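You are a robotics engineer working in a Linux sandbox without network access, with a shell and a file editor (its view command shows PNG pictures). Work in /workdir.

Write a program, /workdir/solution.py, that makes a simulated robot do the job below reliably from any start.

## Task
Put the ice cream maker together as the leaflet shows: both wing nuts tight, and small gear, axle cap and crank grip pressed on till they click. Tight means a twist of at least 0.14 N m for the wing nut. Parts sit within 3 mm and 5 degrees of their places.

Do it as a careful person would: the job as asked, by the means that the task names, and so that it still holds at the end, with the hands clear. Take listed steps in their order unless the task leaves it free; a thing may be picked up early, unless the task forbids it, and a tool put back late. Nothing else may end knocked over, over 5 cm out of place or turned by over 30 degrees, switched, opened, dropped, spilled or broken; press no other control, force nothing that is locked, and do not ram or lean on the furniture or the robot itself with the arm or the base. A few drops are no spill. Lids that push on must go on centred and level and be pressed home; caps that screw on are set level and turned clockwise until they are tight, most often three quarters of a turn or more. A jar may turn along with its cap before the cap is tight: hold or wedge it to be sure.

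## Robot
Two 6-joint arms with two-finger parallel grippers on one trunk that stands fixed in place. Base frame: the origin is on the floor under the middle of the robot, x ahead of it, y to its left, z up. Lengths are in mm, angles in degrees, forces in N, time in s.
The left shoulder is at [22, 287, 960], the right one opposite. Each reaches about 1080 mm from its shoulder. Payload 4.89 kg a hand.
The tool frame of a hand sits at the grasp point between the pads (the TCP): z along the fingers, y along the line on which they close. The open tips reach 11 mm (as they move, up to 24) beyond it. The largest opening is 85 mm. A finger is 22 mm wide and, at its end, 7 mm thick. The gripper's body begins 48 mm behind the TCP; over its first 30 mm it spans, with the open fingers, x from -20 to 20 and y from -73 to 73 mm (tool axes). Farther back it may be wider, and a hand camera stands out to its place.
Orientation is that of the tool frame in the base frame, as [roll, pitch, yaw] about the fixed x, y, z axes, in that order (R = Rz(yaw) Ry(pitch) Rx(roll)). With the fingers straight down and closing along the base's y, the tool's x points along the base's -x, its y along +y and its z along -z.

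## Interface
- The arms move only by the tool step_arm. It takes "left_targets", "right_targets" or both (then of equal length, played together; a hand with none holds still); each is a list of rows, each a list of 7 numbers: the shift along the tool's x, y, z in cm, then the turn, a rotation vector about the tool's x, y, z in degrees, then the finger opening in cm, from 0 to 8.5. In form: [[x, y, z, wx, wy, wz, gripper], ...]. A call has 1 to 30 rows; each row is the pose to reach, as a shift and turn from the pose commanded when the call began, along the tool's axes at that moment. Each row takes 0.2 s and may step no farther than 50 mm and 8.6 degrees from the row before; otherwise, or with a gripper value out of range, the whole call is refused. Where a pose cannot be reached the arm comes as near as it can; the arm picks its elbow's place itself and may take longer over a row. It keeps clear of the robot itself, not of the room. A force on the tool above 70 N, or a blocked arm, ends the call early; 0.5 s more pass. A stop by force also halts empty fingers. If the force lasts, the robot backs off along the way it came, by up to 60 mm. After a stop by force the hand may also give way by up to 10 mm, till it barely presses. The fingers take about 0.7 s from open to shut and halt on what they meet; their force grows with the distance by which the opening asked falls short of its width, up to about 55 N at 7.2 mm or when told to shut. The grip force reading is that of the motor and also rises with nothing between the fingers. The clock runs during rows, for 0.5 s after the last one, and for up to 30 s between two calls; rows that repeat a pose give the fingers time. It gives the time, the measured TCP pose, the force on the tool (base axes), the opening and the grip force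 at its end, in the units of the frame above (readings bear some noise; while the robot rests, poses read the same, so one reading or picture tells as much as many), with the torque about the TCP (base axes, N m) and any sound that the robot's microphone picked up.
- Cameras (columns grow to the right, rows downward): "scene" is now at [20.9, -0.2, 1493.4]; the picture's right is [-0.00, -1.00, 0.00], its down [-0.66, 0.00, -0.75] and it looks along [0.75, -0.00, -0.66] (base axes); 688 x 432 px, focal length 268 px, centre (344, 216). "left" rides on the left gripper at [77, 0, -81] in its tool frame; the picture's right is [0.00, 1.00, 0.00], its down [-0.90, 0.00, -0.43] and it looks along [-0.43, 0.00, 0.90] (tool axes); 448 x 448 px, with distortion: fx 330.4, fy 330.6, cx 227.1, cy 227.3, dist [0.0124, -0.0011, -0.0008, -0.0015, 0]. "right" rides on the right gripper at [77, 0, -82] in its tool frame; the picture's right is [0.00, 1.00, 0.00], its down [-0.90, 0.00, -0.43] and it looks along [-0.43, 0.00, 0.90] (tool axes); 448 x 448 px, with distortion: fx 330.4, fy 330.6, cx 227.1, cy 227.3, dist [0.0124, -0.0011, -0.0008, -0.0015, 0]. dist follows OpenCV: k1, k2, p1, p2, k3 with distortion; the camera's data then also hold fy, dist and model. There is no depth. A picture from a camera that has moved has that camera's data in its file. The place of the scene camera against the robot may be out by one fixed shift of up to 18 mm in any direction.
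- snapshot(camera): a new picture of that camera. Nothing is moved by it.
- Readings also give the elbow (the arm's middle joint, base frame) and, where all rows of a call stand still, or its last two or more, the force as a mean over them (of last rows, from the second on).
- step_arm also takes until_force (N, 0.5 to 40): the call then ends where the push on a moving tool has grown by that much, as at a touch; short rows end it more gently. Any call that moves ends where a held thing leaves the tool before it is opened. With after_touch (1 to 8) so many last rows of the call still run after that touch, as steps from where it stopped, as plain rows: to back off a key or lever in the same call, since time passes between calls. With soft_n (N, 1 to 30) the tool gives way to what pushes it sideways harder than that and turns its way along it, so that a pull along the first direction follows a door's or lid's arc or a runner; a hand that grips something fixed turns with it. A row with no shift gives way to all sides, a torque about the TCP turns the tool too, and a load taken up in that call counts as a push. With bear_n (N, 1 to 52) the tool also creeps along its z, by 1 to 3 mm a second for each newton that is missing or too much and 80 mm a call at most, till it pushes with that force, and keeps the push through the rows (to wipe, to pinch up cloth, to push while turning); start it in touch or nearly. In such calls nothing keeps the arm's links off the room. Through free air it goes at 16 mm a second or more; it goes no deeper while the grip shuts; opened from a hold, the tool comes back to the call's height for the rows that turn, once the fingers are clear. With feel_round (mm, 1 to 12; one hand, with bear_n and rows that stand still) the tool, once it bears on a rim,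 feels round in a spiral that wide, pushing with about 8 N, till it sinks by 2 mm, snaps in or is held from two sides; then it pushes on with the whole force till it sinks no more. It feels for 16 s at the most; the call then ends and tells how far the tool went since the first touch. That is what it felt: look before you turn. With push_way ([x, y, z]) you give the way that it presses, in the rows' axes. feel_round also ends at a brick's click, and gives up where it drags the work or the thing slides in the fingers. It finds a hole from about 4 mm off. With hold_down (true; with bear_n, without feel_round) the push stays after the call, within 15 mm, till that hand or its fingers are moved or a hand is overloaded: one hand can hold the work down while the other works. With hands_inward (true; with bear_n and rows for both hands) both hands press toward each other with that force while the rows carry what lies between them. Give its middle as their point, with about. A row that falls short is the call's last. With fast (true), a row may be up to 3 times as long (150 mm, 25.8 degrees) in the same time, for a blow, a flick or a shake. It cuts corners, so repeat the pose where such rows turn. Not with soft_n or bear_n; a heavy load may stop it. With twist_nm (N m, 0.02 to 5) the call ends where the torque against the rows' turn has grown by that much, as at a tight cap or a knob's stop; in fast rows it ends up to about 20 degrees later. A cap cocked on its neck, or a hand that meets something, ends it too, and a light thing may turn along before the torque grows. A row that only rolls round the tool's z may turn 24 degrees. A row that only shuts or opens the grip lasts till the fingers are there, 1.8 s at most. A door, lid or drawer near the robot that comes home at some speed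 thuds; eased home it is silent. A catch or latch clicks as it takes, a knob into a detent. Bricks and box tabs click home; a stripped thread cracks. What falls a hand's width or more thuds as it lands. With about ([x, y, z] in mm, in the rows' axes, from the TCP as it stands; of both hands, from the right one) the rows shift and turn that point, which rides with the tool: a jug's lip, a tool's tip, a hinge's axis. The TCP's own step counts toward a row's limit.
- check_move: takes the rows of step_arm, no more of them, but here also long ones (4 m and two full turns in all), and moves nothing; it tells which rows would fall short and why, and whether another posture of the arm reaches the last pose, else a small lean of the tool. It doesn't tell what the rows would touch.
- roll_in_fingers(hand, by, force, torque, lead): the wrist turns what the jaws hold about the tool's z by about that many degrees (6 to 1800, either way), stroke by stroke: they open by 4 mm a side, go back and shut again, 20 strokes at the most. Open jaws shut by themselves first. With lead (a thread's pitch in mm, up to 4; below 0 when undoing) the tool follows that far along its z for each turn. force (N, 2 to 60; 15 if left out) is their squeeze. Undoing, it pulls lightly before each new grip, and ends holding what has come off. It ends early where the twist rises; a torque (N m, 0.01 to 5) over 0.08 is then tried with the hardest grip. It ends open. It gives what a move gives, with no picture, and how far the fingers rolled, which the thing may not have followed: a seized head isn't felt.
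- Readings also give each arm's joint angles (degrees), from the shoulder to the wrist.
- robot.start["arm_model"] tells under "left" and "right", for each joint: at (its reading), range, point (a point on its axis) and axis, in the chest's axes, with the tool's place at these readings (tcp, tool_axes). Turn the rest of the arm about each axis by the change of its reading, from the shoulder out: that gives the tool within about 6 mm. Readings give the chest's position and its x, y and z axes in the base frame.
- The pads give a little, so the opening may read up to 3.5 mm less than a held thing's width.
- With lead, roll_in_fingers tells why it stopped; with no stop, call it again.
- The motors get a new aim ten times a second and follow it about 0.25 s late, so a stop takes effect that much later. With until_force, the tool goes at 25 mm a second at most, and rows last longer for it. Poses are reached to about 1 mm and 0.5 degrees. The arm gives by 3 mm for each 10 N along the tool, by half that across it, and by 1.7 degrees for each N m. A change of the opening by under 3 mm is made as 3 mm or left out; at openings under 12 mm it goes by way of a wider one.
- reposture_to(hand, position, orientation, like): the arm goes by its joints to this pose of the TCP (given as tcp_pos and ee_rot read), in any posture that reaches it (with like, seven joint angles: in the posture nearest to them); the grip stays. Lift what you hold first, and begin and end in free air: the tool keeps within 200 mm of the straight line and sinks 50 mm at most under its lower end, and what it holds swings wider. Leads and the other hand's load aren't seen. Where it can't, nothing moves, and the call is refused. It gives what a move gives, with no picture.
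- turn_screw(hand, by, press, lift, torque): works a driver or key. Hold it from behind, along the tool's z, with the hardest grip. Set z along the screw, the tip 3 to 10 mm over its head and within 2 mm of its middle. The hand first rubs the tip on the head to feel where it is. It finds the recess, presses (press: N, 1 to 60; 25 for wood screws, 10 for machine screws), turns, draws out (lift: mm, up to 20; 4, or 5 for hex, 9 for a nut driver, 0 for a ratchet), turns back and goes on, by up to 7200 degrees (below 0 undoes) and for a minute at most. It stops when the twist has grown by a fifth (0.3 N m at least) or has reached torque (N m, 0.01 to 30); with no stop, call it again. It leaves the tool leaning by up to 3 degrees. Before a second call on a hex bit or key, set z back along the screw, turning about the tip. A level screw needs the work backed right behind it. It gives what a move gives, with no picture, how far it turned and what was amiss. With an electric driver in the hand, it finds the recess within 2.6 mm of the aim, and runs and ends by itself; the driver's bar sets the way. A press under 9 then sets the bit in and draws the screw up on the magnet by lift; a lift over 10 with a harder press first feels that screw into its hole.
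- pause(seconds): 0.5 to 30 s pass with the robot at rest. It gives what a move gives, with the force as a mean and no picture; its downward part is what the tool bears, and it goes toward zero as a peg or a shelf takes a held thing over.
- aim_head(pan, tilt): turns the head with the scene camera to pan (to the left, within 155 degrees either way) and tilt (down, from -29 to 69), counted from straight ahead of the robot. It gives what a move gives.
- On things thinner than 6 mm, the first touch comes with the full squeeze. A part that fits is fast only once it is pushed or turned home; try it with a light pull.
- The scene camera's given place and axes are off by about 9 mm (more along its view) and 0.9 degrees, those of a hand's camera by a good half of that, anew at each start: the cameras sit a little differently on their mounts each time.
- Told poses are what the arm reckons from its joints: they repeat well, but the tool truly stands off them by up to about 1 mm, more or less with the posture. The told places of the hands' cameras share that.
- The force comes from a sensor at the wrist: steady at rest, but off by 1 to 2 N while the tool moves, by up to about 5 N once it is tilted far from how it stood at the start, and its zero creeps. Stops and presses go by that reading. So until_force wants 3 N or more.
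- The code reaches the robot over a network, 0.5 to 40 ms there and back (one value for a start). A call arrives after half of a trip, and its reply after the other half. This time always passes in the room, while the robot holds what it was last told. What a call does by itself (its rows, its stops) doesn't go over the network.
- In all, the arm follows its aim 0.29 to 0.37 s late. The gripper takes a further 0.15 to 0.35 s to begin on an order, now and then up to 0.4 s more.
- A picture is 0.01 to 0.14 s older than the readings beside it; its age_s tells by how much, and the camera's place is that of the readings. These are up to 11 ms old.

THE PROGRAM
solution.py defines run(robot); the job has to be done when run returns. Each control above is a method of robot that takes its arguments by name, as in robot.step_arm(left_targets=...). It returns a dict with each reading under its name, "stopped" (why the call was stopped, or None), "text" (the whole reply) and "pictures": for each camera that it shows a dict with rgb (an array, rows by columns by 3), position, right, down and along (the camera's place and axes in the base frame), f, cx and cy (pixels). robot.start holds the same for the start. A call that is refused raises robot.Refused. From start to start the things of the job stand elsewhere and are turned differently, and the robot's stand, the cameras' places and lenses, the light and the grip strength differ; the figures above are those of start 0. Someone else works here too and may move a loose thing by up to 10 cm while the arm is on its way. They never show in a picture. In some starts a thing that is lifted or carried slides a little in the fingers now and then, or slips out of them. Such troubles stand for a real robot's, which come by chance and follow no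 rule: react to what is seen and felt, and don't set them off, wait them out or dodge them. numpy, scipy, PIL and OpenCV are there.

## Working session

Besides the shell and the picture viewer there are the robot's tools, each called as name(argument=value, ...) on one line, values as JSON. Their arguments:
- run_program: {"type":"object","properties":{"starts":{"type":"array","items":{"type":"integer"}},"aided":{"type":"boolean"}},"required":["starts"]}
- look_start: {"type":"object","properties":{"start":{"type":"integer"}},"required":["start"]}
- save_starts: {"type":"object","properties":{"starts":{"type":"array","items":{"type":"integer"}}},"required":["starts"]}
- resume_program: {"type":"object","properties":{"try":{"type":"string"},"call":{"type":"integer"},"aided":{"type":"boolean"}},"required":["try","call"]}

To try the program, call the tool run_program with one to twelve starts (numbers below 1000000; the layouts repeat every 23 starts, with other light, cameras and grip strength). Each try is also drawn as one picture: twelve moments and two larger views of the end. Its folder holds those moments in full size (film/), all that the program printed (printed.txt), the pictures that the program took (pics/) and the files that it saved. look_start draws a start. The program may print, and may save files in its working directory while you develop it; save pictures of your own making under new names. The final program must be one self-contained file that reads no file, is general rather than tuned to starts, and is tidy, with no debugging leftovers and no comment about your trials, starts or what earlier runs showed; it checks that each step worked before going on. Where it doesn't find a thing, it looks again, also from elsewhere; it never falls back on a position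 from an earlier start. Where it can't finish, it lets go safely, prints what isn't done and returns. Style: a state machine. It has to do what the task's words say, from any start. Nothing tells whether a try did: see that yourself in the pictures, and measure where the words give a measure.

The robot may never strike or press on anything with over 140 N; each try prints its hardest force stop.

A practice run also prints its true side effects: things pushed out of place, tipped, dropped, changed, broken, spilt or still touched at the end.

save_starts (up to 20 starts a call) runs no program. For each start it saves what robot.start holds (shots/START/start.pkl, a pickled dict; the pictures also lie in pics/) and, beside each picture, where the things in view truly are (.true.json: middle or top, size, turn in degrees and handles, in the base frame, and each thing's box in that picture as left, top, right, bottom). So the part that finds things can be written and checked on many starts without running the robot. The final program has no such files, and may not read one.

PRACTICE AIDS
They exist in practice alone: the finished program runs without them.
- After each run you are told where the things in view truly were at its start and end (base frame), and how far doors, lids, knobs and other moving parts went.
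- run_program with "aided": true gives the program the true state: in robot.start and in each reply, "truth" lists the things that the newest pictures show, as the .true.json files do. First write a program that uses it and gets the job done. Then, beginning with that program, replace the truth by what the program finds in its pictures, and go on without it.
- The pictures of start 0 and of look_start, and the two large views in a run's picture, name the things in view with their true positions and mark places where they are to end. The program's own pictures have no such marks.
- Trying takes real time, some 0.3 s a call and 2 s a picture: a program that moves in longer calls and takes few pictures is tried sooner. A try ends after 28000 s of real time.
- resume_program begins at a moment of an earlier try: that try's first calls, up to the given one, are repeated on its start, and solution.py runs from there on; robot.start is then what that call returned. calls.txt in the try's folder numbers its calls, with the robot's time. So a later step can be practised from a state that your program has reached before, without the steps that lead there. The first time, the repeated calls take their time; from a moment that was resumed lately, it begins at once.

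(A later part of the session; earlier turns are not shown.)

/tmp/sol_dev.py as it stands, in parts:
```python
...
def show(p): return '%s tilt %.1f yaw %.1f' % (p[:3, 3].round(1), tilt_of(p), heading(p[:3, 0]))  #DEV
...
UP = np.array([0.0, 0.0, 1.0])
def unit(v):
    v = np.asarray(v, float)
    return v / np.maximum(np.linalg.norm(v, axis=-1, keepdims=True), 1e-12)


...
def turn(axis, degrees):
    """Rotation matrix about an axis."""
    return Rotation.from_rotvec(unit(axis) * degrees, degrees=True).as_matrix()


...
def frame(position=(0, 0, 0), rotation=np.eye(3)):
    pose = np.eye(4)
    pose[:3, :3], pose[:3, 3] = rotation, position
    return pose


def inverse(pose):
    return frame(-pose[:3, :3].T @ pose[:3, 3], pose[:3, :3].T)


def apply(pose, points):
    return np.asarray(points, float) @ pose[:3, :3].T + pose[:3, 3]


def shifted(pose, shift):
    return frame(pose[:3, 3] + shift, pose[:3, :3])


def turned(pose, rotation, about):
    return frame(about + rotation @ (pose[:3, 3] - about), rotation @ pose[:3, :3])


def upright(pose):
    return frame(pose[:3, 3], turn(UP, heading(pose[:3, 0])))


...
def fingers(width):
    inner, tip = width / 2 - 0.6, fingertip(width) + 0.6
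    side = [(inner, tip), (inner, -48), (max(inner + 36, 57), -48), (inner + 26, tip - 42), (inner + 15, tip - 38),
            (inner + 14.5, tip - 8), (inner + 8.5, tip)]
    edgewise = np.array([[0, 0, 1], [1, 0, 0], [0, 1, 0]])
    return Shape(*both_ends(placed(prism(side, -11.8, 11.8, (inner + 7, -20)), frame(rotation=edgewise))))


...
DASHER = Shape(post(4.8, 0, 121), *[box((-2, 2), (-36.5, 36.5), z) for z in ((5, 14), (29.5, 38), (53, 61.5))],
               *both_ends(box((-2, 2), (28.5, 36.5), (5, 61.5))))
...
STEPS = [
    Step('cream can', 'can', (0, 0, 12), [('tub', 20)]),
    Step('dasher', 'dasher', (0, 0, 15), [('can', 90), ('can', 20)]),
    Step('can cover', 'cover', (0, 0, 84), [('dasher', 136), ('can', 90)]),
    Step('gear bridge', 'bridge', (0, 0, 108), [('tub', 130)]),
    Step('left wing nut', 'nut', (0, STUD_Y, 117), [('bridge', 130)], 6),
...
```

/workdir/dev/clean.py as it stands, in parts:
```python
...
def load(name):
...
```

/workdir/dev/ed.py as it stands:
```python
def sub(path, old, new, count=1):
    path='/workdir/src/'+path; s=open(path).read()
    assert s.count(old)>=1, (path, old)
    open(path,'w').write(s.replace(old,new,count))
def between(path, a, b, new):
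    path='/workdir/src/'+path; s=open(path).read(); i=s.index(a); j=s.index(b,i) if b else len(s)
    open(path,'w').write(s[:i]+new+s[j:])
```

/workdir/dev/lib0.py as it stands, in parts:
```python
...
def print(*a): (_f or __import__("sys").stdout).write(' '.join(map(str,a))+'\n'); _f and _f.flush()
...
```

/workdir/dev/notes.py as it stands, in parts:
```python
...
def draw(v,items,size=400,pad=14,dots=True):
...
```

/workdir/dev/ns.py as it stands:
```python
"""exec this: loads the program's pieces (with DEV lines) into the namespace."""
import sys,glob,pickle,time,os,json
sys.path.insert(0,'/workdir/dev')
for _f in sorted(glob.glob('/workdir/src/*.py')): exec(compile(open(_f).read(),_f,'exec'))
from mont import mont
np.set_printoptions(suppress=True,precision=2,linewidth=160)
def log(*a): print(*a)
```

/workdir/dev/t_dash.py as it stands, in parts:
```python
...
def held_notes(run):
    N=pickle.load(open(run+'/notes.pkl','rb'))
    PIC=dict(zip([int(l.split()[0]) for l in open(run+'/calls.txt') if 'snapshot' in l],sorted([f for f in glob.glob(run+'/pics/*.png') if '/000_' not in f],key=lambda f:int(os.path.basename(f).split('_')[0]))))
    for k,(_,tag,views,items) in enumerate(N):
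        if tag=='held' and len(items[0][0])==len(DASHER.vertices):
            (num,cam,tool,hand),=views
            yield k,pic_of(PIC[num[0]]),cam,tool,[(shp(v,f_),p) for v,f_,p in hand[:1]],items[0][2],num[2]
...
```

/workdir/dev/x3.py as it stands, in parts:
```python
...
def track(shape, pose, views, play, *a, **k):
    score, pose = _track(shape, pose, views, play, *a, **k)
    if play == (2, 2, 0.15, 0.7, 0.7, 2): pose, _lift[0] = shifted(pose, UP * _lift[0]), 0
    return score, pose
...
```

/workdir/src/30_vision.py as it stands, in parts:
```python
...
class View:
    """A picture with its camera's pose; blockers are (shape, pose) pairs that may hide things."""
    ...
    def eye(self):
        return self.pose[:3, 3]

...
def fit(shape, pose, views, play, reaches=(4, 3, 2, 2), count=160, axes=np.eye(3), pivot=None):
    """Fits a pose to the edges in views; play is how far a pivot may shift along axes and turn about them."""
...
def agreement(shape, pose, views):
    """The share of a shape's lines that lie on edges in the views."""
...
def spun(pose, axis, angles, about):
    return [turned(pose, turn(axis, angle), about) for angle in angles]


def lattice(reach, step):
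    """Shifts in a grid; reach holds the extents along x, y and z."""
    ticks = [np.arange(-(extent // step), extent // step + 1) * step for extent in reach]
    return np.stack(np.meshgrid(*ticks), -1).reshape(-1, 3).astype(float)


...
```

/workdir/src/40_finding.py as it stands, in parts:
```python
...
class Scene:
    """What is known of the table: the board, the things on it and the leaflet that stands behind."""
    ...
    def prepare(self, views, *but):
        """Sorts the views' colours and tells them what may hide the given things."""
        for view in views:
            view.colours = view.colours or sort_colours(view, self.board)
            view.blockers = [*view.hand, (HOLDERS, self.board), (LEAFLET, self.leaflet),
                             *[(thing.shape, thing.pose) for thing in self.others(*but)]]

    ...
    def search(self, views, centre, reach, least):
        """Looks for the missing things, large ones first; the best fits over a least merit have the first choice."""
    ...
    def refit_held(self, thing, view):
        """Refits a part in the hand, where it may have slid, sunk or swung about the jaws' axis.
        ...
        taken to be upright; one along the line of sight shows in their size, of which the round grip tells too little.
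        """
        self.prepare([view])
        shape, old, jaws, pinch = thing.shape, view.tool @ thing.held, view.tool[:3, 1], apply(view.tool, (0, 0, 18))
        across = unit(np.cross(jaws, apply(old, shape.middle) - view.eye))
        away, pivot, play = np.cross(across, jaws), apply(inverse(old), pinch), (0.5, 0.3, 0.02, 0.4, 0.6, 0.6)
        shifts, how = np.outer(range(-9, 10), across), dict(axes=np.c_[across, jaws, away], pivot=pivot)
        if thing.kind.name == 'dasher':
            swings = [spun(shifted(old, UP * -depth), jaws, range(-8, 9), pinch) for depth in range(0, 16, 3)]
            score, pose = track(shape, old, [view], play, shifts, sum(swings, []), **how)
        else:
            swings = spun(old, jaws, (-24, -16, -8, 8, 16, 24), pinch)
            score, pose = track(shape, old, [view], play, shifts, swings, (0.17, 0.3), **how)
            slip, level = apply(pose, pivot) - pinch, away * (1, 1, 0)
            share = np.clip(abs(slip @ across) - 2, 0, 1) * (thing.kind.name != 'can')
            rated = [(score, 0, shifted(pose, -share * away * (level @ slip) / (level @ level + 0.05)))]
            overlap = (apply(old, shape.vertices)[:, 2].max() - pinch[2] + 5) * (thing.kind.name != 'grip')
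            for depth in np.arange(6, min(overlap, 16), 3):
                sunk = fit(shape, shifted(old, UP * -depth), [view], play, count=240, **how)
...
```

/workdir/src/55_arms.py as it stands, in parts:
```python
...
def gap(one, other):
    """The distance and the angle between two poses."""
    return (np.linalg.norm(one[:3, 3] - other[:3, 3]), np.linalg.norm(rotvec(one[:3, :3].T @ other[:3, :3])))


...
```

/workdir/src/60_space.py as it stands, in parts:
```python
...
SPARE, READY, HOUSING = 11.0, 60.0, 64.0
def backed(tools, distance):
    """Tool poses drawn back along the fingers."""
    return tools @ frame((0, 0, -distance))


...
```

```bash
cd /workdir && cat dev/clean.py dev/t_dash.py dev/t_dash2.py; sed -n '/^def slide/,$p' src/30_vision.py; cat runs/053_start315/printed.txt runs/050_start303/printed.txt runs/050_start305/printed.txt | cut -c1-150
```

```text
"""exec: views from a clean run's pictures. load(RUN) -> (scene, {number: view})"""
exec(open('/workdir/dev/ns.py').read())
def load(name):
    run=sorted(glob.glob('/workdir/runs/%s*'%name))[-1]; st=pickle.load(open('/workdir/shots/0/start.pkl','rb'))
    class R: start=st
    L=Link(R); arms={h:Arm(L,h) for h in('left','right')}; V={}
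    for f in sorted(glob.glob(run+'/pics/*.png')):
        n,h=os.path.basename(f)[:-4].split('_')
        if int(n)==0 or h=='scene': continue
        pic=dict(json.load(open(f[:-4]+'.json')),rgb=cv2.imread(f)[...,::-1],hand=h); tool=told_pose(pic)@inverse(arms[h].mount)
        V[int(n)]=View(pic,told_pose(pic),tool,[(fingers(85),tool)])
    for h in arms:
        own=[V[n] for n in sorted(V) if V[n].picture['hand']==h]; c=calibrate(own[:7])
        for v in own: v.pose=v.pose@c
    pic=dict(json.load(open(run+'/pics/000_scene.json')),rgb=cv2.imread(run+'/pics/000_scene.png')[...,::-1])
    scene=Scene(frame(spot_board(View(pic,told_pose(pic)))[0])); first14=[V[n] for n in sorted(V)[:14]]
    scene.refit_board(first14); scene.search(first14,scene.board[:3,3],(300,480),FOUND)
    return scene,V
def note(*a): pass
"""agreement map (tilt about jaws x shift across) of the held dasher"""
exec(open('/workdir/dev/ns.py').read())
def note(*a): pass
def shp(v,f): return Shape((v.astype(float),f.astype(int)))
def pic_of(f): return dict(json.load(open(f[:-4]+'.json')),rgb=cv2.imread(f)[...,::-1])
def held_notes(run):
    N=pickle.load(open(run+'/notes.pkl','rb'))
    PIC=dict(zip([int(l.split()[0]) for l in open(run+'/calls.txt') if 'snapshot' in l],sorted([f for f in glob.glob(run+'/pics/*.png') if '/000_' not in f],key=lambda f:int(os.path.basename(f).split('_')[0]))))
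    for k,(_,tag,views,items) in enumerate(N):
        if tag=='held' and len(items[0][0])==len(DASHER.vertices):
            (num,cam,tool,hand),=views
            yield k,pic_of(PIC[num[0]]),cam,tool,[(shp(v,f_),p) for v,f_,p in hand[:1]],items[0][2],num[2]
def cases():
    for s,ns in ((303,(83,85)),(305,(107,109,111))):
        k,pic,cam,tool,hand,pose,w=next(held_notes('/workdir/runs/051_start%d'%s))
        yield 'good%d'%s,View(pic,cam,tool,hand),inverse(tool)@pose
        for n in ns:
            p=pic_of('/workdir/runs/050_start%d/pics/%03d_left.png'%(s,n)); c=told_pose(p)@inverse(told_pose(pic))@cam; t=c@inverse(cam)@tool
            yield 'bad%d_%d'%(s,n),View(p,c,t,[(hand[0][0],t)]),inverse(tool)@pose
if __name__=='__main__':
  for name,view,held in cases():
    old=view.tool@held; jaws,pinch=view.tool[:3,1],apply(view.tool,(0,0,18)); across=unit(np.cross(jaws,apply(old,DASHER.middle)-view.eye))
    print(name,'across',across.round(2),'jaws',jaws.round(2))
    for d in range(-7,8):
        print('%3d'%d,' '.join('%2d'%(100*agreement(DASHER,shifted(turned(old,turn(jaws,a),pinch),across*d),[view])) for a in np.arange(-6,6.1,.5)))
    sc=Scene(np.eye(4)); sc.prepare=lambda *a:None
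    th=[t for t in sc.things if t.kind.name=='dasher'][0]; th.held=held
    globals()['truth']=lambda t:None
    sc.refit_held(th,view); print(LOG[-2:])
exec(open('/workdir/dev/t_dash.py').read().split('def cases')[0])
import re
def log(*a): pass
def truth(t): pass
cv2.setNumThreads(1)
DATA=[]
for run in sorted(glob.glob('/workdir/runs/052_*')):
    true=np.array(eval(re.search(r'true held (.*)',open(run+'/log.txt').read()).group(1)))
    for k,pic,cam,tool,hand,pose,w in list(held_notes(run))[:2]: DATA.append((run[-3:],View(pic,cam,tool,hand),true))
sc=Scene(np.eye(4)); sc.prepare=lambda *a:None; th=[t for t in sc.things if t.kind.name=='dasher'][0]
def trial(tag,n=5):
    rng=np.random.default_rng(0); E=[]; t0=time.time()
    for name,view,true in DATA:
        for j in range(n):
            a,x,z=(rng.uniform(-5,5),rng.uniform(-6,6),rng.uniform(0,12)*(rng.random()<.5)) if j else (0,0,0)
            tool=view.tool; pose=shifted(turned(tool@true,turn(tool[:3,1],a),apply(tool,(0,0,18))),x*unit(np.cross(tool[:3,1],UP))+UP*z)
            th.held=inverse(tool)@pose; view.hand=view.hand[:1]; s=sc.refit_held(th,view); e=(tool@th.held-tool@true)[:3,3]
            E.append((j,np.hypot(*e[:2]),abs(e[2]),gap(th.held,true)[1],s))
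    E=np.array(E); U,P=E[E[:,0]==0],E[E[:,0]>0]
    print(tag,'undisturbed max',U[:,1:4].max(0),'| disturbed xy pct50,75,90,100',np.percentile(P[:,1],(50,75,90,100)),'z',np.percentile(P[:,2],(50,75,90,100)),'ang',np.percentile(P[:,3],(50,90)),'%.0fs'%(time.time()-t0),flush=True)
if __name__=='__main__':
    for tag in sys.argv[1:]:
        SWINGS=eval(tag); trial(tag)
def slide(shape, pose, views, shifts, count=60):
    """How well a shape's lines meet edges after each of many small shifts."""
    total, seen = np.zeros(len(shifts)), 8
    for view in views:
        points, _, normals = view.outline(shape, pose, count)
        if len(points) < 4:
            continue
        xx, xy, yy = np.moveaxis(look_up(view.lines, view.project(points[:, None] + shifts)[0]), -1, 0)
        nx, ny = normals.T[..., None]
        total, seen = total + ((xx - yy) * (nx * nx - ny * ny) + 4 * xy * nx * ny).sum(axis=0), seen + len(points)
    return total / seen


def track(shape, pose, views, play, shifts, turned_poses=(), doubts=(0.06, 0.06), **how):
    """Refits a pose, and gives its agreement; one that is shifted or turned far must be better by doubts."""
    slid = [(slide(shape, start, views, shifts), start) for start in (pose, *turned_poses)]
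    fits = [(fit(shape, pose, views, play, count=240, **how), 0)]
    for scores, start in sorted(slid, key=lambda pair: -pair[0].max())[:3]:
        far = fit(shape, shifted(start, shifts[np.argmax(scores)]), views, np.multiply(play, 3), count=240, **how)
        fits.append((far, doubts[start is not pose]))
    rated = [(agreement(shape, one, views), doubt, one) for one, doubt in fits]
    log('    track', np.array([r[:2] for r in rated]).T.round(2).tolist()) if doubts[0] > 0.1 else 0  #DEV
    return best_rated(rated)


def best_rated(rated):
    """The agreement and the pose of the best of some (agreement, doubt, pose)."""
    score, _, pose = max(rated, key=lambda rating: rating[0] - rating[1])
    return score, pose


def spun(pose, axis, angles, about):
    return [turned(pose, turn(axis, angle), about) for angle in angles]


def lattice(reach, step):
    """Shifts in a grid; reach holds the extents along x, y and z."""
    ticks = [np.arange(-(extent // step), extent // step + 1) * step for extent in reach]
    return np.stack(np.meshgrid(*ticks), -1).reshape(-1, 3).astype(float)


def calibrate(views):
    """How a camera truly sits against its told pose, from the open fingers in its pictures."""
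    mounts = np.array([inverse(view.tool) @ told_pose(view.picture) for view in views])
    mount = frame(mounts[:, :3, 3].mean(axis=0), Rotation.from_matrix(mounts[:, :3, :3]).mean().as_matrix())
    still = View(dict(views[0].picture, rgb=16 * np.mean([np.sqrt(view.rgb) for view in views], axis=0)), mount)
    shifts = lattice((14, 14, 14), 1) * (1, 1, 2) @ mount[:3, :3].T
    scores = np.concatenate([slide(PADS, np.eye(4), [still], some, 100) for some in np.array_split(shifts, 8)])
    fits = []
    for roll, along in itertools.product((-0.8, 0, 0.8), (-4, -2, 0, 2, 4)):
        pads = turned(frame(shifts[np.argmax(scores)] + (0, 0, along)), turn(mount[:3, 2], roll), PADS.middle)
        for reach in (8, 6, 4, 3, 2):
            still.blockers = [(PAD_BACKS, pads)]
            pads = fit(PADS, pads, [still], (8, 8, 8, 0.7, 0.7, 0.7), (reach, reach), count=400)
        fits.append((agreement(PADS, pads, [still]), pads))
    pads = max(fits, key=first)[1]
    correction = inverse(mount) @ inverse(pads) @ mount
    log('calibrate', correction[:3, 3].round(1), rotvec(correction[:3, :3]).round(2), np.sort([f[0] for f in fits]).round(2))  #DEV
    return correction
Setback (dasher): the part is not in the machine
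Setback (dasher): something is missing
Setback (dasher): something is missing
Setback (dasher): something is missing
Setback (dasher): something is missing
Setback (dasher): something is missing
Setback (dasher): something is missing
Setback (dasher): this grasp does not suit the machine
Setback (left wing nut): the part has slipped out of the hand
The left wing nut has borne 0.30 N m.
The right wing nut has borne 0.25 N m.
Setback (flanged bush): the part is not in the hand
The ice cream maker is put together.
Setback (dasher): the part met something on its way down
Setback (dasher): the part is not in the machine
Setback (dasher): the part is not in the hand
Setback (dasher): the part is not where it was
Setback (dasher): the part is not in the hand
Setback (dasher): something is missing
Setback (dasher): the part is not in the machine
Setback (dasher): something is missing
Setback (dasher): the part is not where it was
Setback (dasher): the part is not where it was
Setback (dasher): something is missing
Setback (dasher): something is missing
Not done: dasher, can cover, gear bridge, left wing nut, right wing nut, flanged bush, wheel spacer, small gear, crank wheel, axle cap, crank grip.
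Setback (cream can): the part has slipped out of the hand
Setback (dasher): the part met something on its way down
Setback (dasher): the part is not in the machine
Setback (dasher): something is missing
Setback (dasher): something is missing
Setback (dasher): the part is not in the hand
Setback (dasher): the part is not in the machine
Setback (dasher): something is missing
Setback (dasher): the part is not where it was
Setback (dasher): something is missing
Setback (dasher): the part is not where it was
Setback (dasher): something is missing
Setback (dasher): the part is not where it was
Not done: dasher, can cover, gear bridge, left wing nut, right wing nut, flanged bush, wheel spacer, small gear, crank wheel, axle cap, crank grip.
```

```bash
cd /workdir && cat dev/pics.py; for r in 053_start315 050_start303 050_start305; do echo $r; python3 - <<EOF
import glob,os
print([os.path.basename(f)[:-4] for f in sorted(glob.glob('runs/$r/pics/*.png'))][17:62])
EOF
done; S=300 C=6 python3 dev/pics.py 053_start315 69 100
```

```text
"""pics.py RUN FROM TO [STEP]: montage of a try's pictures -> /tmp/p.png"""
import sys,glob,os
from PIL import Image, ImageDraw
r=sorted(glob.glob('/workdir/runs/'+sys.argv[1]+'*'))[-1]; S=int(os.environ.get('S',300)); C=int(os.environ.get('C',6))
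num=lambda p:int(os.path.basename(p).split('_')[0])
ps=[p for p in sorted(glob.glob(r+'/pics/*.png'),key=num) if int(sys.argv[2])<=num(p)<=int(sys.argv[3])][::int(sys.argv[4]) if len(sys.argv)>4 else 1]
im=Image.new('RGB',(S*C,S*((len(ps)+C-1)//C)))
for k,p in enumerate(ps):
    t=Image.open(p).convert('RGB').rotate(180).resize((S,S),Image.LANCZOS); d=ImageDraw.Draw(t); d.rectangle((0,0,70,14),fill='black'); d.text((3,2),os.path.basename(p)[:-4],fill='yellow')
    im.paste(t,(k%C*S,k//C*S))
im.save('/tmp/p.png'); print(len(ps))
053_start315
['040_left', '043_left', '045_left', '053_left', '056_left', '062_left', '065_left', '067_left', '070_left', '072_left', '081_left', '083_left', '095_left', '097_left', '102_right', '104_right', '107_right', '111_left', '113_left', '115_left', '118_left', '120_left', '122_left', '124_left', '128_right', '130_right', '132_right', '134_right', '136_right', '139_right', '141_right', '144_right', '146_right', '148_right', '152_left', '154_left', '156_left', '158_left', '160_left', '163_left', '165_left', '168_right', '170_right', '172_right', '174_right']
050_start303
['040_left', '043_left', '045_left', '053_left', '056_left', '062_left', '065_left', '067_left', '070_left', '074_left', '083_left', '085_left', '097_left', '099_left', '104_right', '106_right', '109_right', '113_left', '115_left', '117_left', '120_left', '128_left', '130_left', '132_left', '135_left', '137_left', '139_left', '143_left', '145_left', '147_left', '149_left', '151_left', '153_left', '156_left', '159_right', '161_right', '163_right', '165_right', '167_right', '170_right', '172_right', '175_left', '177_left', '180_left', '183_left']
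050_start305
['041_left', '044_left', '046_left', '056_left', '059_left', '061_left', '064_left', '066_left', '070_left', '073_left', '080_left', '083_left', '089_left', '091_left', '093_left', '096_left', '098_left', '107_left', '109_left', '111_left', '123_left', '125_left', '128_left', '131_left', '133_left', '136_left', '138_left', '140_left', '142_left', '144_left', '147_left', '149_left', '152_right', '154_right', '157_right', '159_right', '161_right', '163_right', '165_right', '169_left', '171_left', '173_left', '176_left', '178_left', '180_left']
6
```

View /tmp/p.png

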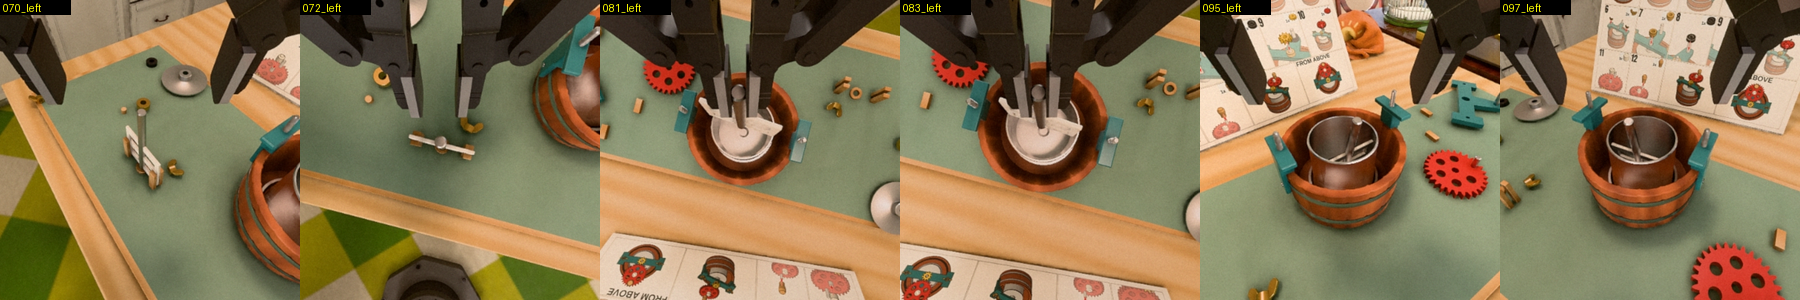

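```bash
cd /workdir && cat dev/notes.py | head -30; cat > /tmp/b.py <<'EOF'
exec(open('/workdir/dev/clean.py').read())
def log(*a): pass
def truth(t): pass
for n in ('053_start315','050_start303','050_start305'):
    scene,V=load(n); keep={k:(v.picture,v.pose,v.tool) for k,v in V.items() if k<200}
    pickle.dump((scene.board,scene.leaflet,[t.pose for t in scene.things],keep),open('/tmp/%s.pkl'%n,'wb'))
EOF
python3 /tmp/b.py; sed -n 72,96p runs/053_start315/calls.txt | cut -c1-200; S=600 C=2 python3 dev/pics.py 053_start315 81 83
```

```text
"""notes.py RUN k k k ...: overlays of noted fits -> /tmp/n.png"""
exec(open('/workdir/dev/ns.py').read())
run=sorted(glob.glob('/workdir/runs/%s*'%sys.argv[1]))[-1]; N=pickle.load(open(run+'/notes.pkl','rb'))
PIC=dict(zip([int(l.split()[0]) for l in open(run+'/calls.txt') if 'snapshot' in l],sorted([f for f in glob.glob(run+'/pics/*.png') if '/000_' not in f],key=lambda f:int(os.path.basename(f).split('_')[0]))))
def shp(v,f): return Shape((v.astype(float),f.astype(int)))
def view_of(n,pose,tool,hand):
    f=PIC[n[0]][:-4]; j=json.load(open(f+'.json')); j=j.get('camera',j)
    pic=dict(j,rgb=cv2.imread(f+'.png')[...,::-1]); 
    if 'f' not in pic: pic['f']=pic['fx']
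    return View(pic,pose,tool,[(shp(v,f_),p) for v,f_,p in hand])
def draw(v,items,size=400,pad=14,dots=True):
    P=np.vstack([v.outline(sh,po,500)[1] for sh,po in items])
    if len(P): c=(P.min(0)+P.max(0))/2; r=(P.max(0)-P.min(0)).max()/2+pad
    else: c,r=np.array([224,224]),224
    if os.environ.get('FULL'): c,r=np.array([224,224]),224
    sc=size/2/r; M=np.array([[-sc,0,size/2+sc*c[0]],[0,-sc,size/2+sc*c[1]]])
    im=cv2.warpAffine(np.ascontiguousarray(v.picture['rgb'][...,::-1]),M,(size,size),flags=cv2.INTER_CUBIC)
    if dots:
        for p in P@M[:,:2].T+M[:,2]: cv2.circle(im,tuple(np.round(p).astype(int)),1 if sc>4 else 0,(255,0,255),-1)
    return im
if __name__=='__main__' and len(sys.argv)>2:
    ims=[]; S=int(os.environ.get('S',380))
    for k in sys.argv[2:]:
        _,tag,views,items=N[int(k)]
        for vw in views:
            im=draw(view_of(*vw),[(shp(v,f),p) for v,f,p in items],S); cv2.putText(im,'%s %s c%d'%(k,tag,vw[0][0]),(4,16),0,.55,(0,255,255),1); ims.append(im)
    c=min(len(ims),int(os.environ.get('C',4))); ims+=[0*ims[0]]*(-len(ims)%c)
    cv2.imwrite('/tmp/n.png',np.vstack([np.hstack(ims[i:i+c]) for i in range(0,len(ims),c)]))
72 156.0 s step_arm
73 157.9 s step_arm
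74 162.4 s step_arm
75 163.8 s step_arm
76 163.8 s snapshot
77 166.8 s step_arm
78 166.8 s snapshot
79 169.9 s step_arm
80 174.6 s step_arm
81 178.4 s step_arm
82 178.4 s snapshot
83 182.4 s step_arm
84 182.4 s snapshot
85 185.4 s step_arm
86 185.4 s snapshot
87 203.3 s step_arm
88 207.5 s step_arm
89 207.5 s snapshot
90 209.9 s step_arm
91 209.9 s snapshot
92 212.5 s step_arm
93 212.5 s snapshot
94 214.5 s step_arm
95 214.5 s snapshot
96 216.9 s step_arm
2
```

View /tmp/p.png

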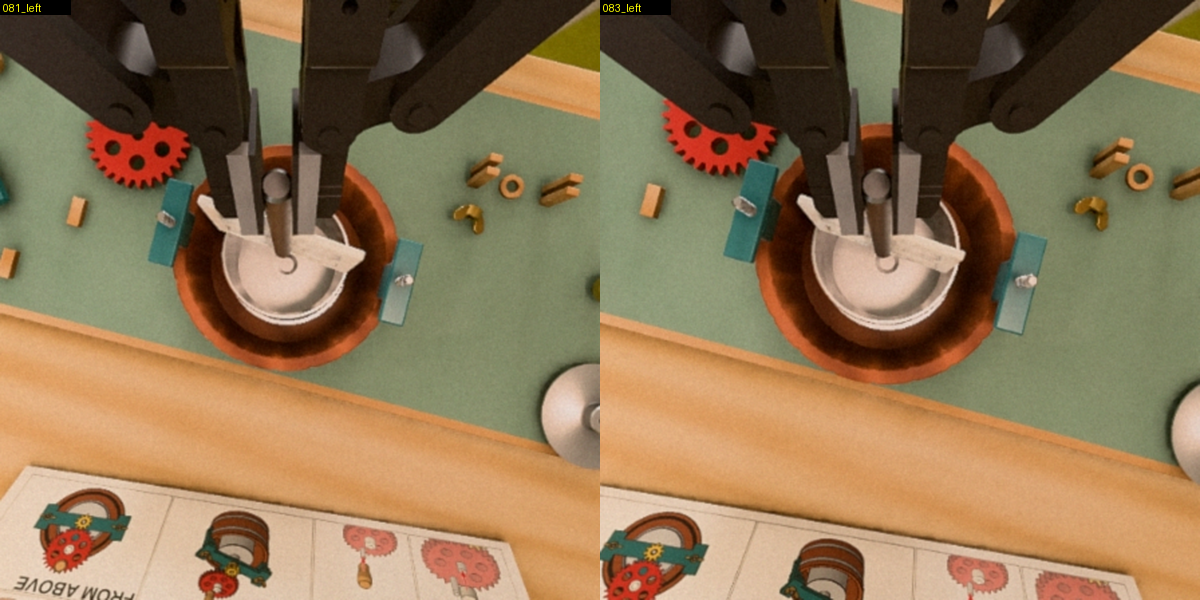

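```bash
cd /workdir && cat > dev/t_dash3.py <<'EOF'
exec(open('/workdir/dev/notes.py').read().split('run=sorted')[0]); exec('def draw'+open('/workdir/dev/notes.py').read().split('def draw')[1].split("if __name__")[0])
def note(*a): pass
def truth(t): pass
def get(n):
    board,leaflet,poses,keep=pickle.load(open('/tmp/%s.pkl'%n,'rb')); scene=Scene(board); scene.leaflet=leaflet
    for t,p in zip(scene.things,poses): t.pose=p
    scene.tub.pose=upright(scene.tub.pose); can,da=scene.things[1:3]; can.pose=scene.tub.pose@frame(STEPS[0].seat); can.step=STEPS[0]
    return scene,da,lambda k,w=85:View(*keep[k],[(fingers(w),keep[k][2])])
if __name__=='__main__':
    scene,da,V=get('053_start315'); v=V(72,20.6); scene.prepare([v],da)
    s,pose=track(DASHER,da.pose,[v],(2,2,.15,.7,.7,2),lattice((8,8,0),1)); print(s,show(pose))
    tool=backed(v.tool,-READY); da.held=inverse(tool)@pose; da.pose=None; print('pinch in dasher',apply(inverse(da.held),(0,0,17))); h0=da.held.copy(); ims=[]
    for k in (81,83):
        v=V(k,9.6); ims.append(draw(v,[(DASHER,v.tool@h0)],450)); print('unmoved',agreement(DASHER,v.tool@h0,[v]),show(v.tool@h0))
        scene.refit_held(da,v); ims.append(draw(V(k,9.6),[(DASHER,v.tool@da.held)],450))
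    cv2.imwrite('/tmp/n.png',np.hstack(ims))
EOF
python3 dev/t_dash3.py
```

```text
0.5995060825215358 [725.  120.3 759.8] tilt 0.4 yaw 0.1
pinch in dasher [  0.2   -0.24 107.22]
unmoved 0.1498460667740491 [840.4 -51.4 898.2] tilt 0.3 yaw 179.8
held 0.22694144400005178 moved [-0.48  0.16  0.08] [ 0.19 -0.11 -0.27] [839.7 -51.2 898.3] tilt 0.3 yaw -179.8
unmoved 0.15886361239106275 [838.9 -51.9 857.3] tilt 0.3 yaw -179.6
held 0.24259359089140642 moved [-0.04  0.1   0.  ] [ 0.2   0.33 -0.05] [838.7 -51.1 857.4] tilt 0.3 yaw -179.2
```

View /tmp/n.png

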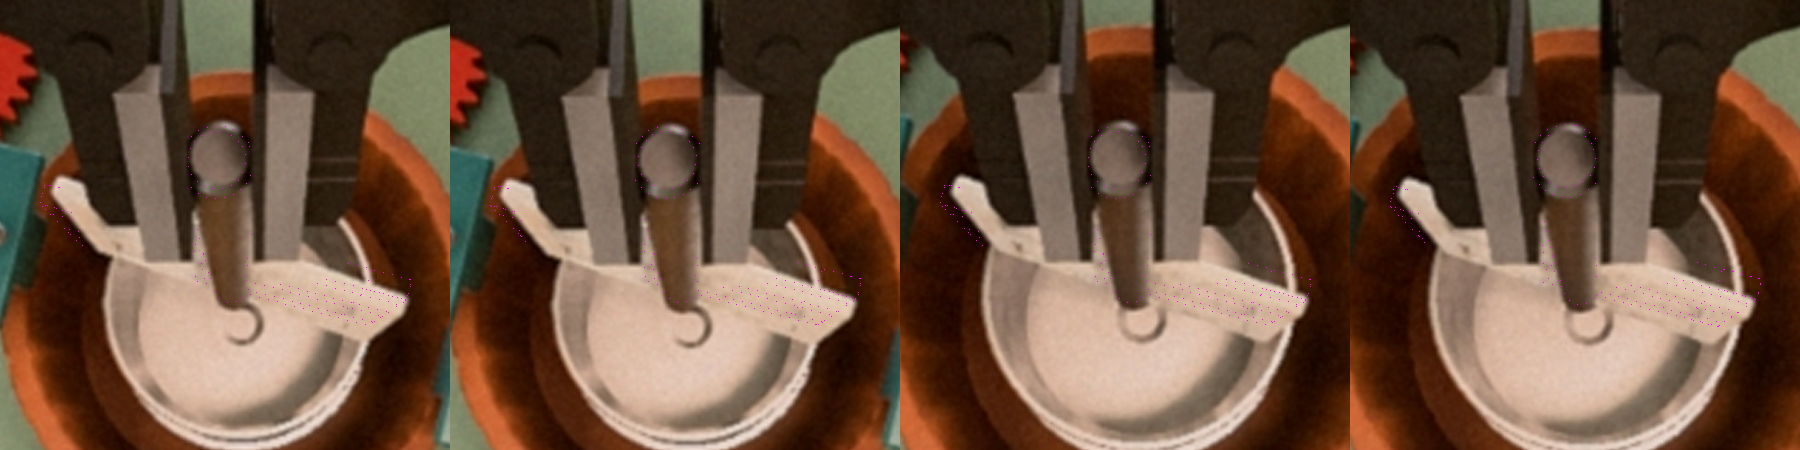

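```bash
cd /workdir && cat > /tmp/c.py <<'EOF'
exec(open('/workdir/dev/t_dash3.py').read().split("if __name__=='__main__':\n    scene")[0])
scene,da,V=get('053_start315'); v=V(72,20.6); scene.prepare([v],da)
s,pose=track(DASHER,da.pose,[v],(2,2,.15,.7,.7,2),lattice((8,8,0),1)); tool=backed(v.tool,-READY); h0=inverse(tool)@pose; da.pose=None; ims=[draw(v,[(DASHER,pose)],450)]
for k in (81,83):
    v=V(k,9.6); scene.prepare([v]); old=v.tool@h0; best=[]
    for a in range(-24,25,3):
        p=fit(DASHER,old@frame(rotation=turn(UP,a)),[v],(1,1,.5,1,1,2),count=240); best.append((agreement(DASHER,p,[v]),a,p))
    print([(a,round(s,2)) for s,a,p in best]); s,a,p=max(best,key=first); print(show(inverse(old)@p)); ims.append(draw(v,[(DASHER,p)],450))
cv2.imwrite('/tmp/n.png',np.hstack(ims))
EOF
python3 /tmp/c.py; grep -h "held" runs/05[456]_start315/log.txt runs/05[456]_start315/printed.txt 2>/dev/null | head; sed -n '/^def fit/,/^def slide/p' src/30_vision.py
```

```text
[(-24, np.float64(0.2)), (-21, np.float64(0.22)), (-18, np.float64(0.23)), (-15, np.float64(0.23)), (-12, np.float64(0.23)), (-9, np.float64(0.34)), (-6, np.float64(0.35)), (-3, np.float64(0.36)), (0, np.float64(0.24)), (3, np.float64(0.24)), (6, np.float64(0.2)), (9, np.float64(0.21)), (12, np.float64(0.19)), (15, np.float64(0.17)), (18, np.float64(0.17)), (21, np.float64(0.18)), (24, np.float64(0.16))]
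[-1.5 -1.3 -0.1] tilt 1.1 yaw -4.4
[(-24, np.float64(0.23)), (-21, np.float64(0.24)), (-18, np.float64(0.23)), (-15, np.float64(0.26)), (-12, np.float64(0.24)), (-9, np.float64(0.36)), (-6, np.float64(0.37)), (-3, np.float64(0.37)), (0, np.float64(0.24)), (3, np.float64(0.23)), (6, np.float64(0.22)), (9, np.float64(0.2)), (12, np.float64(0.17)), (15, np.float64(0.19)), (18, np.float64(0.17)), (21, np.float64(0.17)), (24, np.float64(0.17))]
[-1.5 -1.  -0.1] tilt 1.1 yaw -4.6
def fit(shape, pose, views, play, reaches=(4, 3, 2, 2), count=160, axes=np.eye(3), pivot=None):
    """Fits a pose to the edges in views; play is how far a pivot may shift along axes and turn about them."""
    basis = np.kron(np.eye(2), axes)
    stiffness, moved = basis @ np.diag(np.array(play, float) ** -2) @ basis.T, np.zeros(6)
    for reach in reaches:
        about = apply(pose, shape.middle if pivot is None else pivot)
        seen = [sightings(view, shape, pose, reach, count) for view in views]
        points, offsets, weights, gradient = map(np.concatenate, zip(*seen))
        step = robust_step(slopes(points, gradient, about), offsets, weights, stiffness, moved, reach)
        pose, moved = nudged(pose, step, about), moved + step
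    return pose


def agreement(shape, pose, views):
    """The share of a shape's lines that lie on edges in the views."""
    hits, count = 0.0, 12
    for view in views:
        points, pixels, normals = view.outline(shape, pose, 400)
        if len(points) > 3:
            offsets, trust = view.edges_near(pixels, normals, 2)
            hits, count = hits + trust @ np.exp(-offsets ** 2), count + len(points)
    return hits / count


def slide(shape, pose, views, shifts, count=60):
```

View /tmp/n.png

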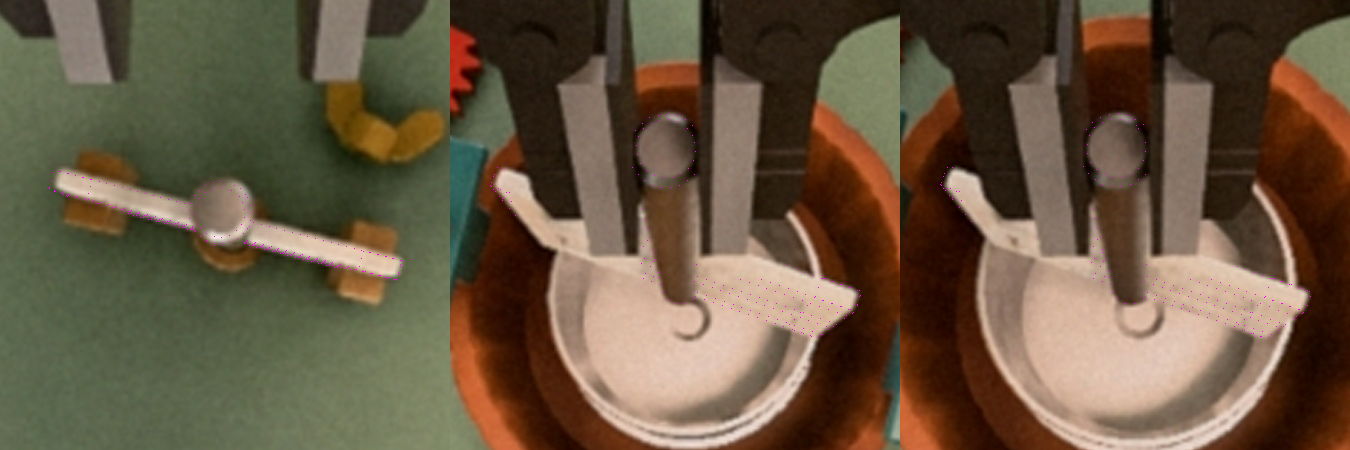

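```bash
cd /workdir && cat > dev/t_dash2.py <<'EOF'
exec(open('/workdir/dev/t_dash.py').read().split('def cases')[0])
import re
def log(*a): pass
def truth(t): pass
cv2.setNumThreads(1)
DATA=[]
for run in sorted(glob.glob('/workdir/runs/052_*')):
    true=np.array(eval(re.search(r'true held (.*)',open(run+'/log.txt').read()).group(1)))
    for k,pic,cam,tool,hand,pose,w in list(held_notes(run))[:2]: DATA.append((run[-3:],View(pic,cam,tool,hand),true))
sc=Scene(np.eye(4)); sc.prepare=lambda *a:None; th=[t for t in sc.things if t.kind.name=='dasher'][0]
def trial(tag,n=4):
    rng=np.random.default_rng(0); E=[]; t0=time.time()
    for name,view,true in DATA:
        for j in range(n):
            a,x,z,sp=(rng.uniform(-5,5),rng.uniform(-6,6),rng.uniform(0,12)*(rng.random()<.5),rng.uniform(-7,7)) if j else (0,0,0,0)
            if j==1: a=x=z=0
            tool=view.tool; pose=shifted(turned(tool@true@frame(rotation=turn(UP,sp)),turn(tool[:3,1],a),apply(tool,(0,0,18))),x*unit(np.cross(tool[:3,1],UP))+UP*z)
            th.held=inverse(tool)@pose; view.hand=view.hand[:1]; s=sc.refit_held(th,view); e=(tool@th.held-tool@true)[:3,3]
            E.append((j,np.hypot(*e[:2]),abs(e[2]),gap(th.held,true)[1],s))
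    E=np.array(E); U,S,P=E[E[:,0]==0],E[E[:,0]==1],E[E[:,0]>1]
    print(tag,'undisturbed max',U[:,1:4].max(0),'score',np.percentile(U[:,4],(0,50)),'| spun max',S[:,1:4].max(0),'| disturbed xy pct50,75,90,100',np.percentile(P[:,1],(50,75,90,100)),'z',np.percentile(P[:,2],(50,75,90,100)),'ang',np.percentile(P[:,3],(50,90)),'%.0fs'%(time.time()-t0),flush=True)
if __name__=='__main__': trial(sys.argv[1])
EOF
export OMP_NUM_THREADS=1; python3 dev/t_dash2.py old & sleep 8
python3 - <<'EOF'
exec(open('/workdir/dev/ed.py').read())
sub('40_finding.py','''            swings = [spun(shifted(old, UP * -depth), jaws, range(-8, 9), pinch) for depth in range(0, 16, 3)]
            score, pose = track(shape, old, [view], play, shifts, sum(swings, []), **how)
''','''            swings = [spun(old @ frame(UP * -depth, turn(UP, spin)), jaws, range(-8, 9), pinch)
                      for depth in range(0, 16, 3) for spin in range(-8, 9, 4)]
            score, pose = track(shape, old, [view], (*play[:5], 2), shifts, sum(swings, []), **how)
''')
EOF
python3 dev/t_dash2.py new; wait; python3 dev/t_dash3.py
```

```text
old undisturbed max [2.58 2.51 0.94] score [0.32 0.36] | spun max [18.01 13.42  9.73] | disturbed xy pct50,75,90,100 [ 2.04  4.95  7.27 19.03] z [ 1.49  3.61  7.33 15.5 ] ang [3.6  7.37] 6s
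new undisturbed max [2.67 2.52 1.41] score [0.32 0.36] | spun max [18.38  5.36 12.16] | disturbed xy pct50,75,90,100 [ 1.11  2.23  6.9  21.35] z [ 1.4   3.61  5.19 15.13] ang [0.71 7.09] 22s
0.5995060825215358 [725.  120.3 759.8] tilt 0.4 yaw 0.1
pinch in dasher [  0.2   -0.24 107.22]
unmoved 0.1498460667740491 [840.4 -51.4 898.2] tilt 0.3 yaw 179.8
held 0.33465366315004624 moved [-1.31  0.11 -2.76] [-1.55  1.73  4.21] [842.1 -50.1 895.5] tilt 1.7 yaw 175.3
unmoved 0.15886361239106275 [838.9 -51.9 857.3] tilt 0.3 yaw -179.6
held 0.34687753858918896 moved [ 0.26  0.02 -0.04] [ 0.12 -0.1  -0.12] [840.6 -50.5 854.5] tilt 1.6 yaw 176.0
```

```bash
cd /workdir; cmp solution.py dev/keep/final_053.py && echo "solution = final_053"; diff -r src dev/keep/src_053 | head -70
```

```text
solution = final_053
diff -r src/40_finding.py dev/keep/src_053/40_finding.py
370,372c370,371
<             swings = [spun(old @ frame(UP * -depth, turn(UP, spin)), jaws, range(-8, 9), pinch)
<                       for depth in range(0, 16, 3) for spin in range(-8, 9, 4)]
<             score, pose = track(shape, old, [view], (*play[:5], 2), shifts, sum(swings, []), **how)
---
>             swings = [spun(shifted(old, UP * -depth), jaws, range(-8, 9), pinch) for depth in range(0, 16, 3)]
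>             score, pose = track(shape, old, [view], play, shifts, sum(swings, []), **how)
diff -r src/70_planning.py dev/keep/src_053/70_planning.py
38,41c38,40
<     sideways, ahead = (a.reshape(-1, 1) for a in np.meshgrid(np.linspace(x.min() - 5, x.max() + 5, 15),
<                                                              z.min() + np.linspace(3, min(np.ptp(z), 38), 18)))
<     inside = np.minimum(11 - abs(x - sideways), ahead - z).astype(np.float32)
<     apart = np.where(inside > -1.5, np.float32(0), np.float32(999))
---
>     sideways, ahead = (a.reshape(-1, 1) for a in np.meshgrid(np.linspace(x.min() - 5, x.max() + 5, 13),
>                                                              z.min() + np.linspace(3, min(np.ptp(z), 38), 8)))
>     inner, outer = ((abs(x - sideways) < 11 + margin) & (z < ahead + margin) for margin in (-1.5, 1.5))
43,44c42,43
<     def ends(values):
<         return np.array([(np.float32(sign * values) - apart).max(axis=1) for sign in (1, -1)])
---
>     def ends(covered, values):
>         return np.array([np.where(covered, sign * values, -99).max(axis=1) for sign in (1, -1)])
46c45
<     both = ends(y)
---
>     both = ends(outer, y)
48,51c47,48
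<     twist = np.max([widths - ends(y + 0.06 * lever).sum(axis=0) for lever in (x, -x, z, -z)], axis=0) / 0.06
<     overlap = np.min([np.where(sign * y > end[:, None] - 0.5, inside, 0).max(axis=1)
<                       for sign, end in zip((1, -1), both)], axis=0)
<     good = (overlap > 1.3) & (widths > 5) & (widths < 80) & (twist < 0.22 * widths)
---
>     twist = np.max([widths - ends(outer, y + 0.06 * lever).sum(axis=0) for lever in (x, -x, z, -z)], axis=0) / 0.06
>     good = ((both - ends(inner, y)).max(axis=0) < 0.7) & (widths > 5) & (widths < 80) & (twist < 0.22 * widths)
53,54c50
<     doubts = 5 * np.maximum(twist, 0)[good] / widths[good] + (4 / overlap[good]) ** 2
<     return places, widths[good], 2 + abs(places[:, 0]) / 15 + doubts
---
>     return places, widths[good], 3 + abs(places[:, 0]) / 15 + 5 * np.maximum(twist, 0)[good] / widths[good]
```

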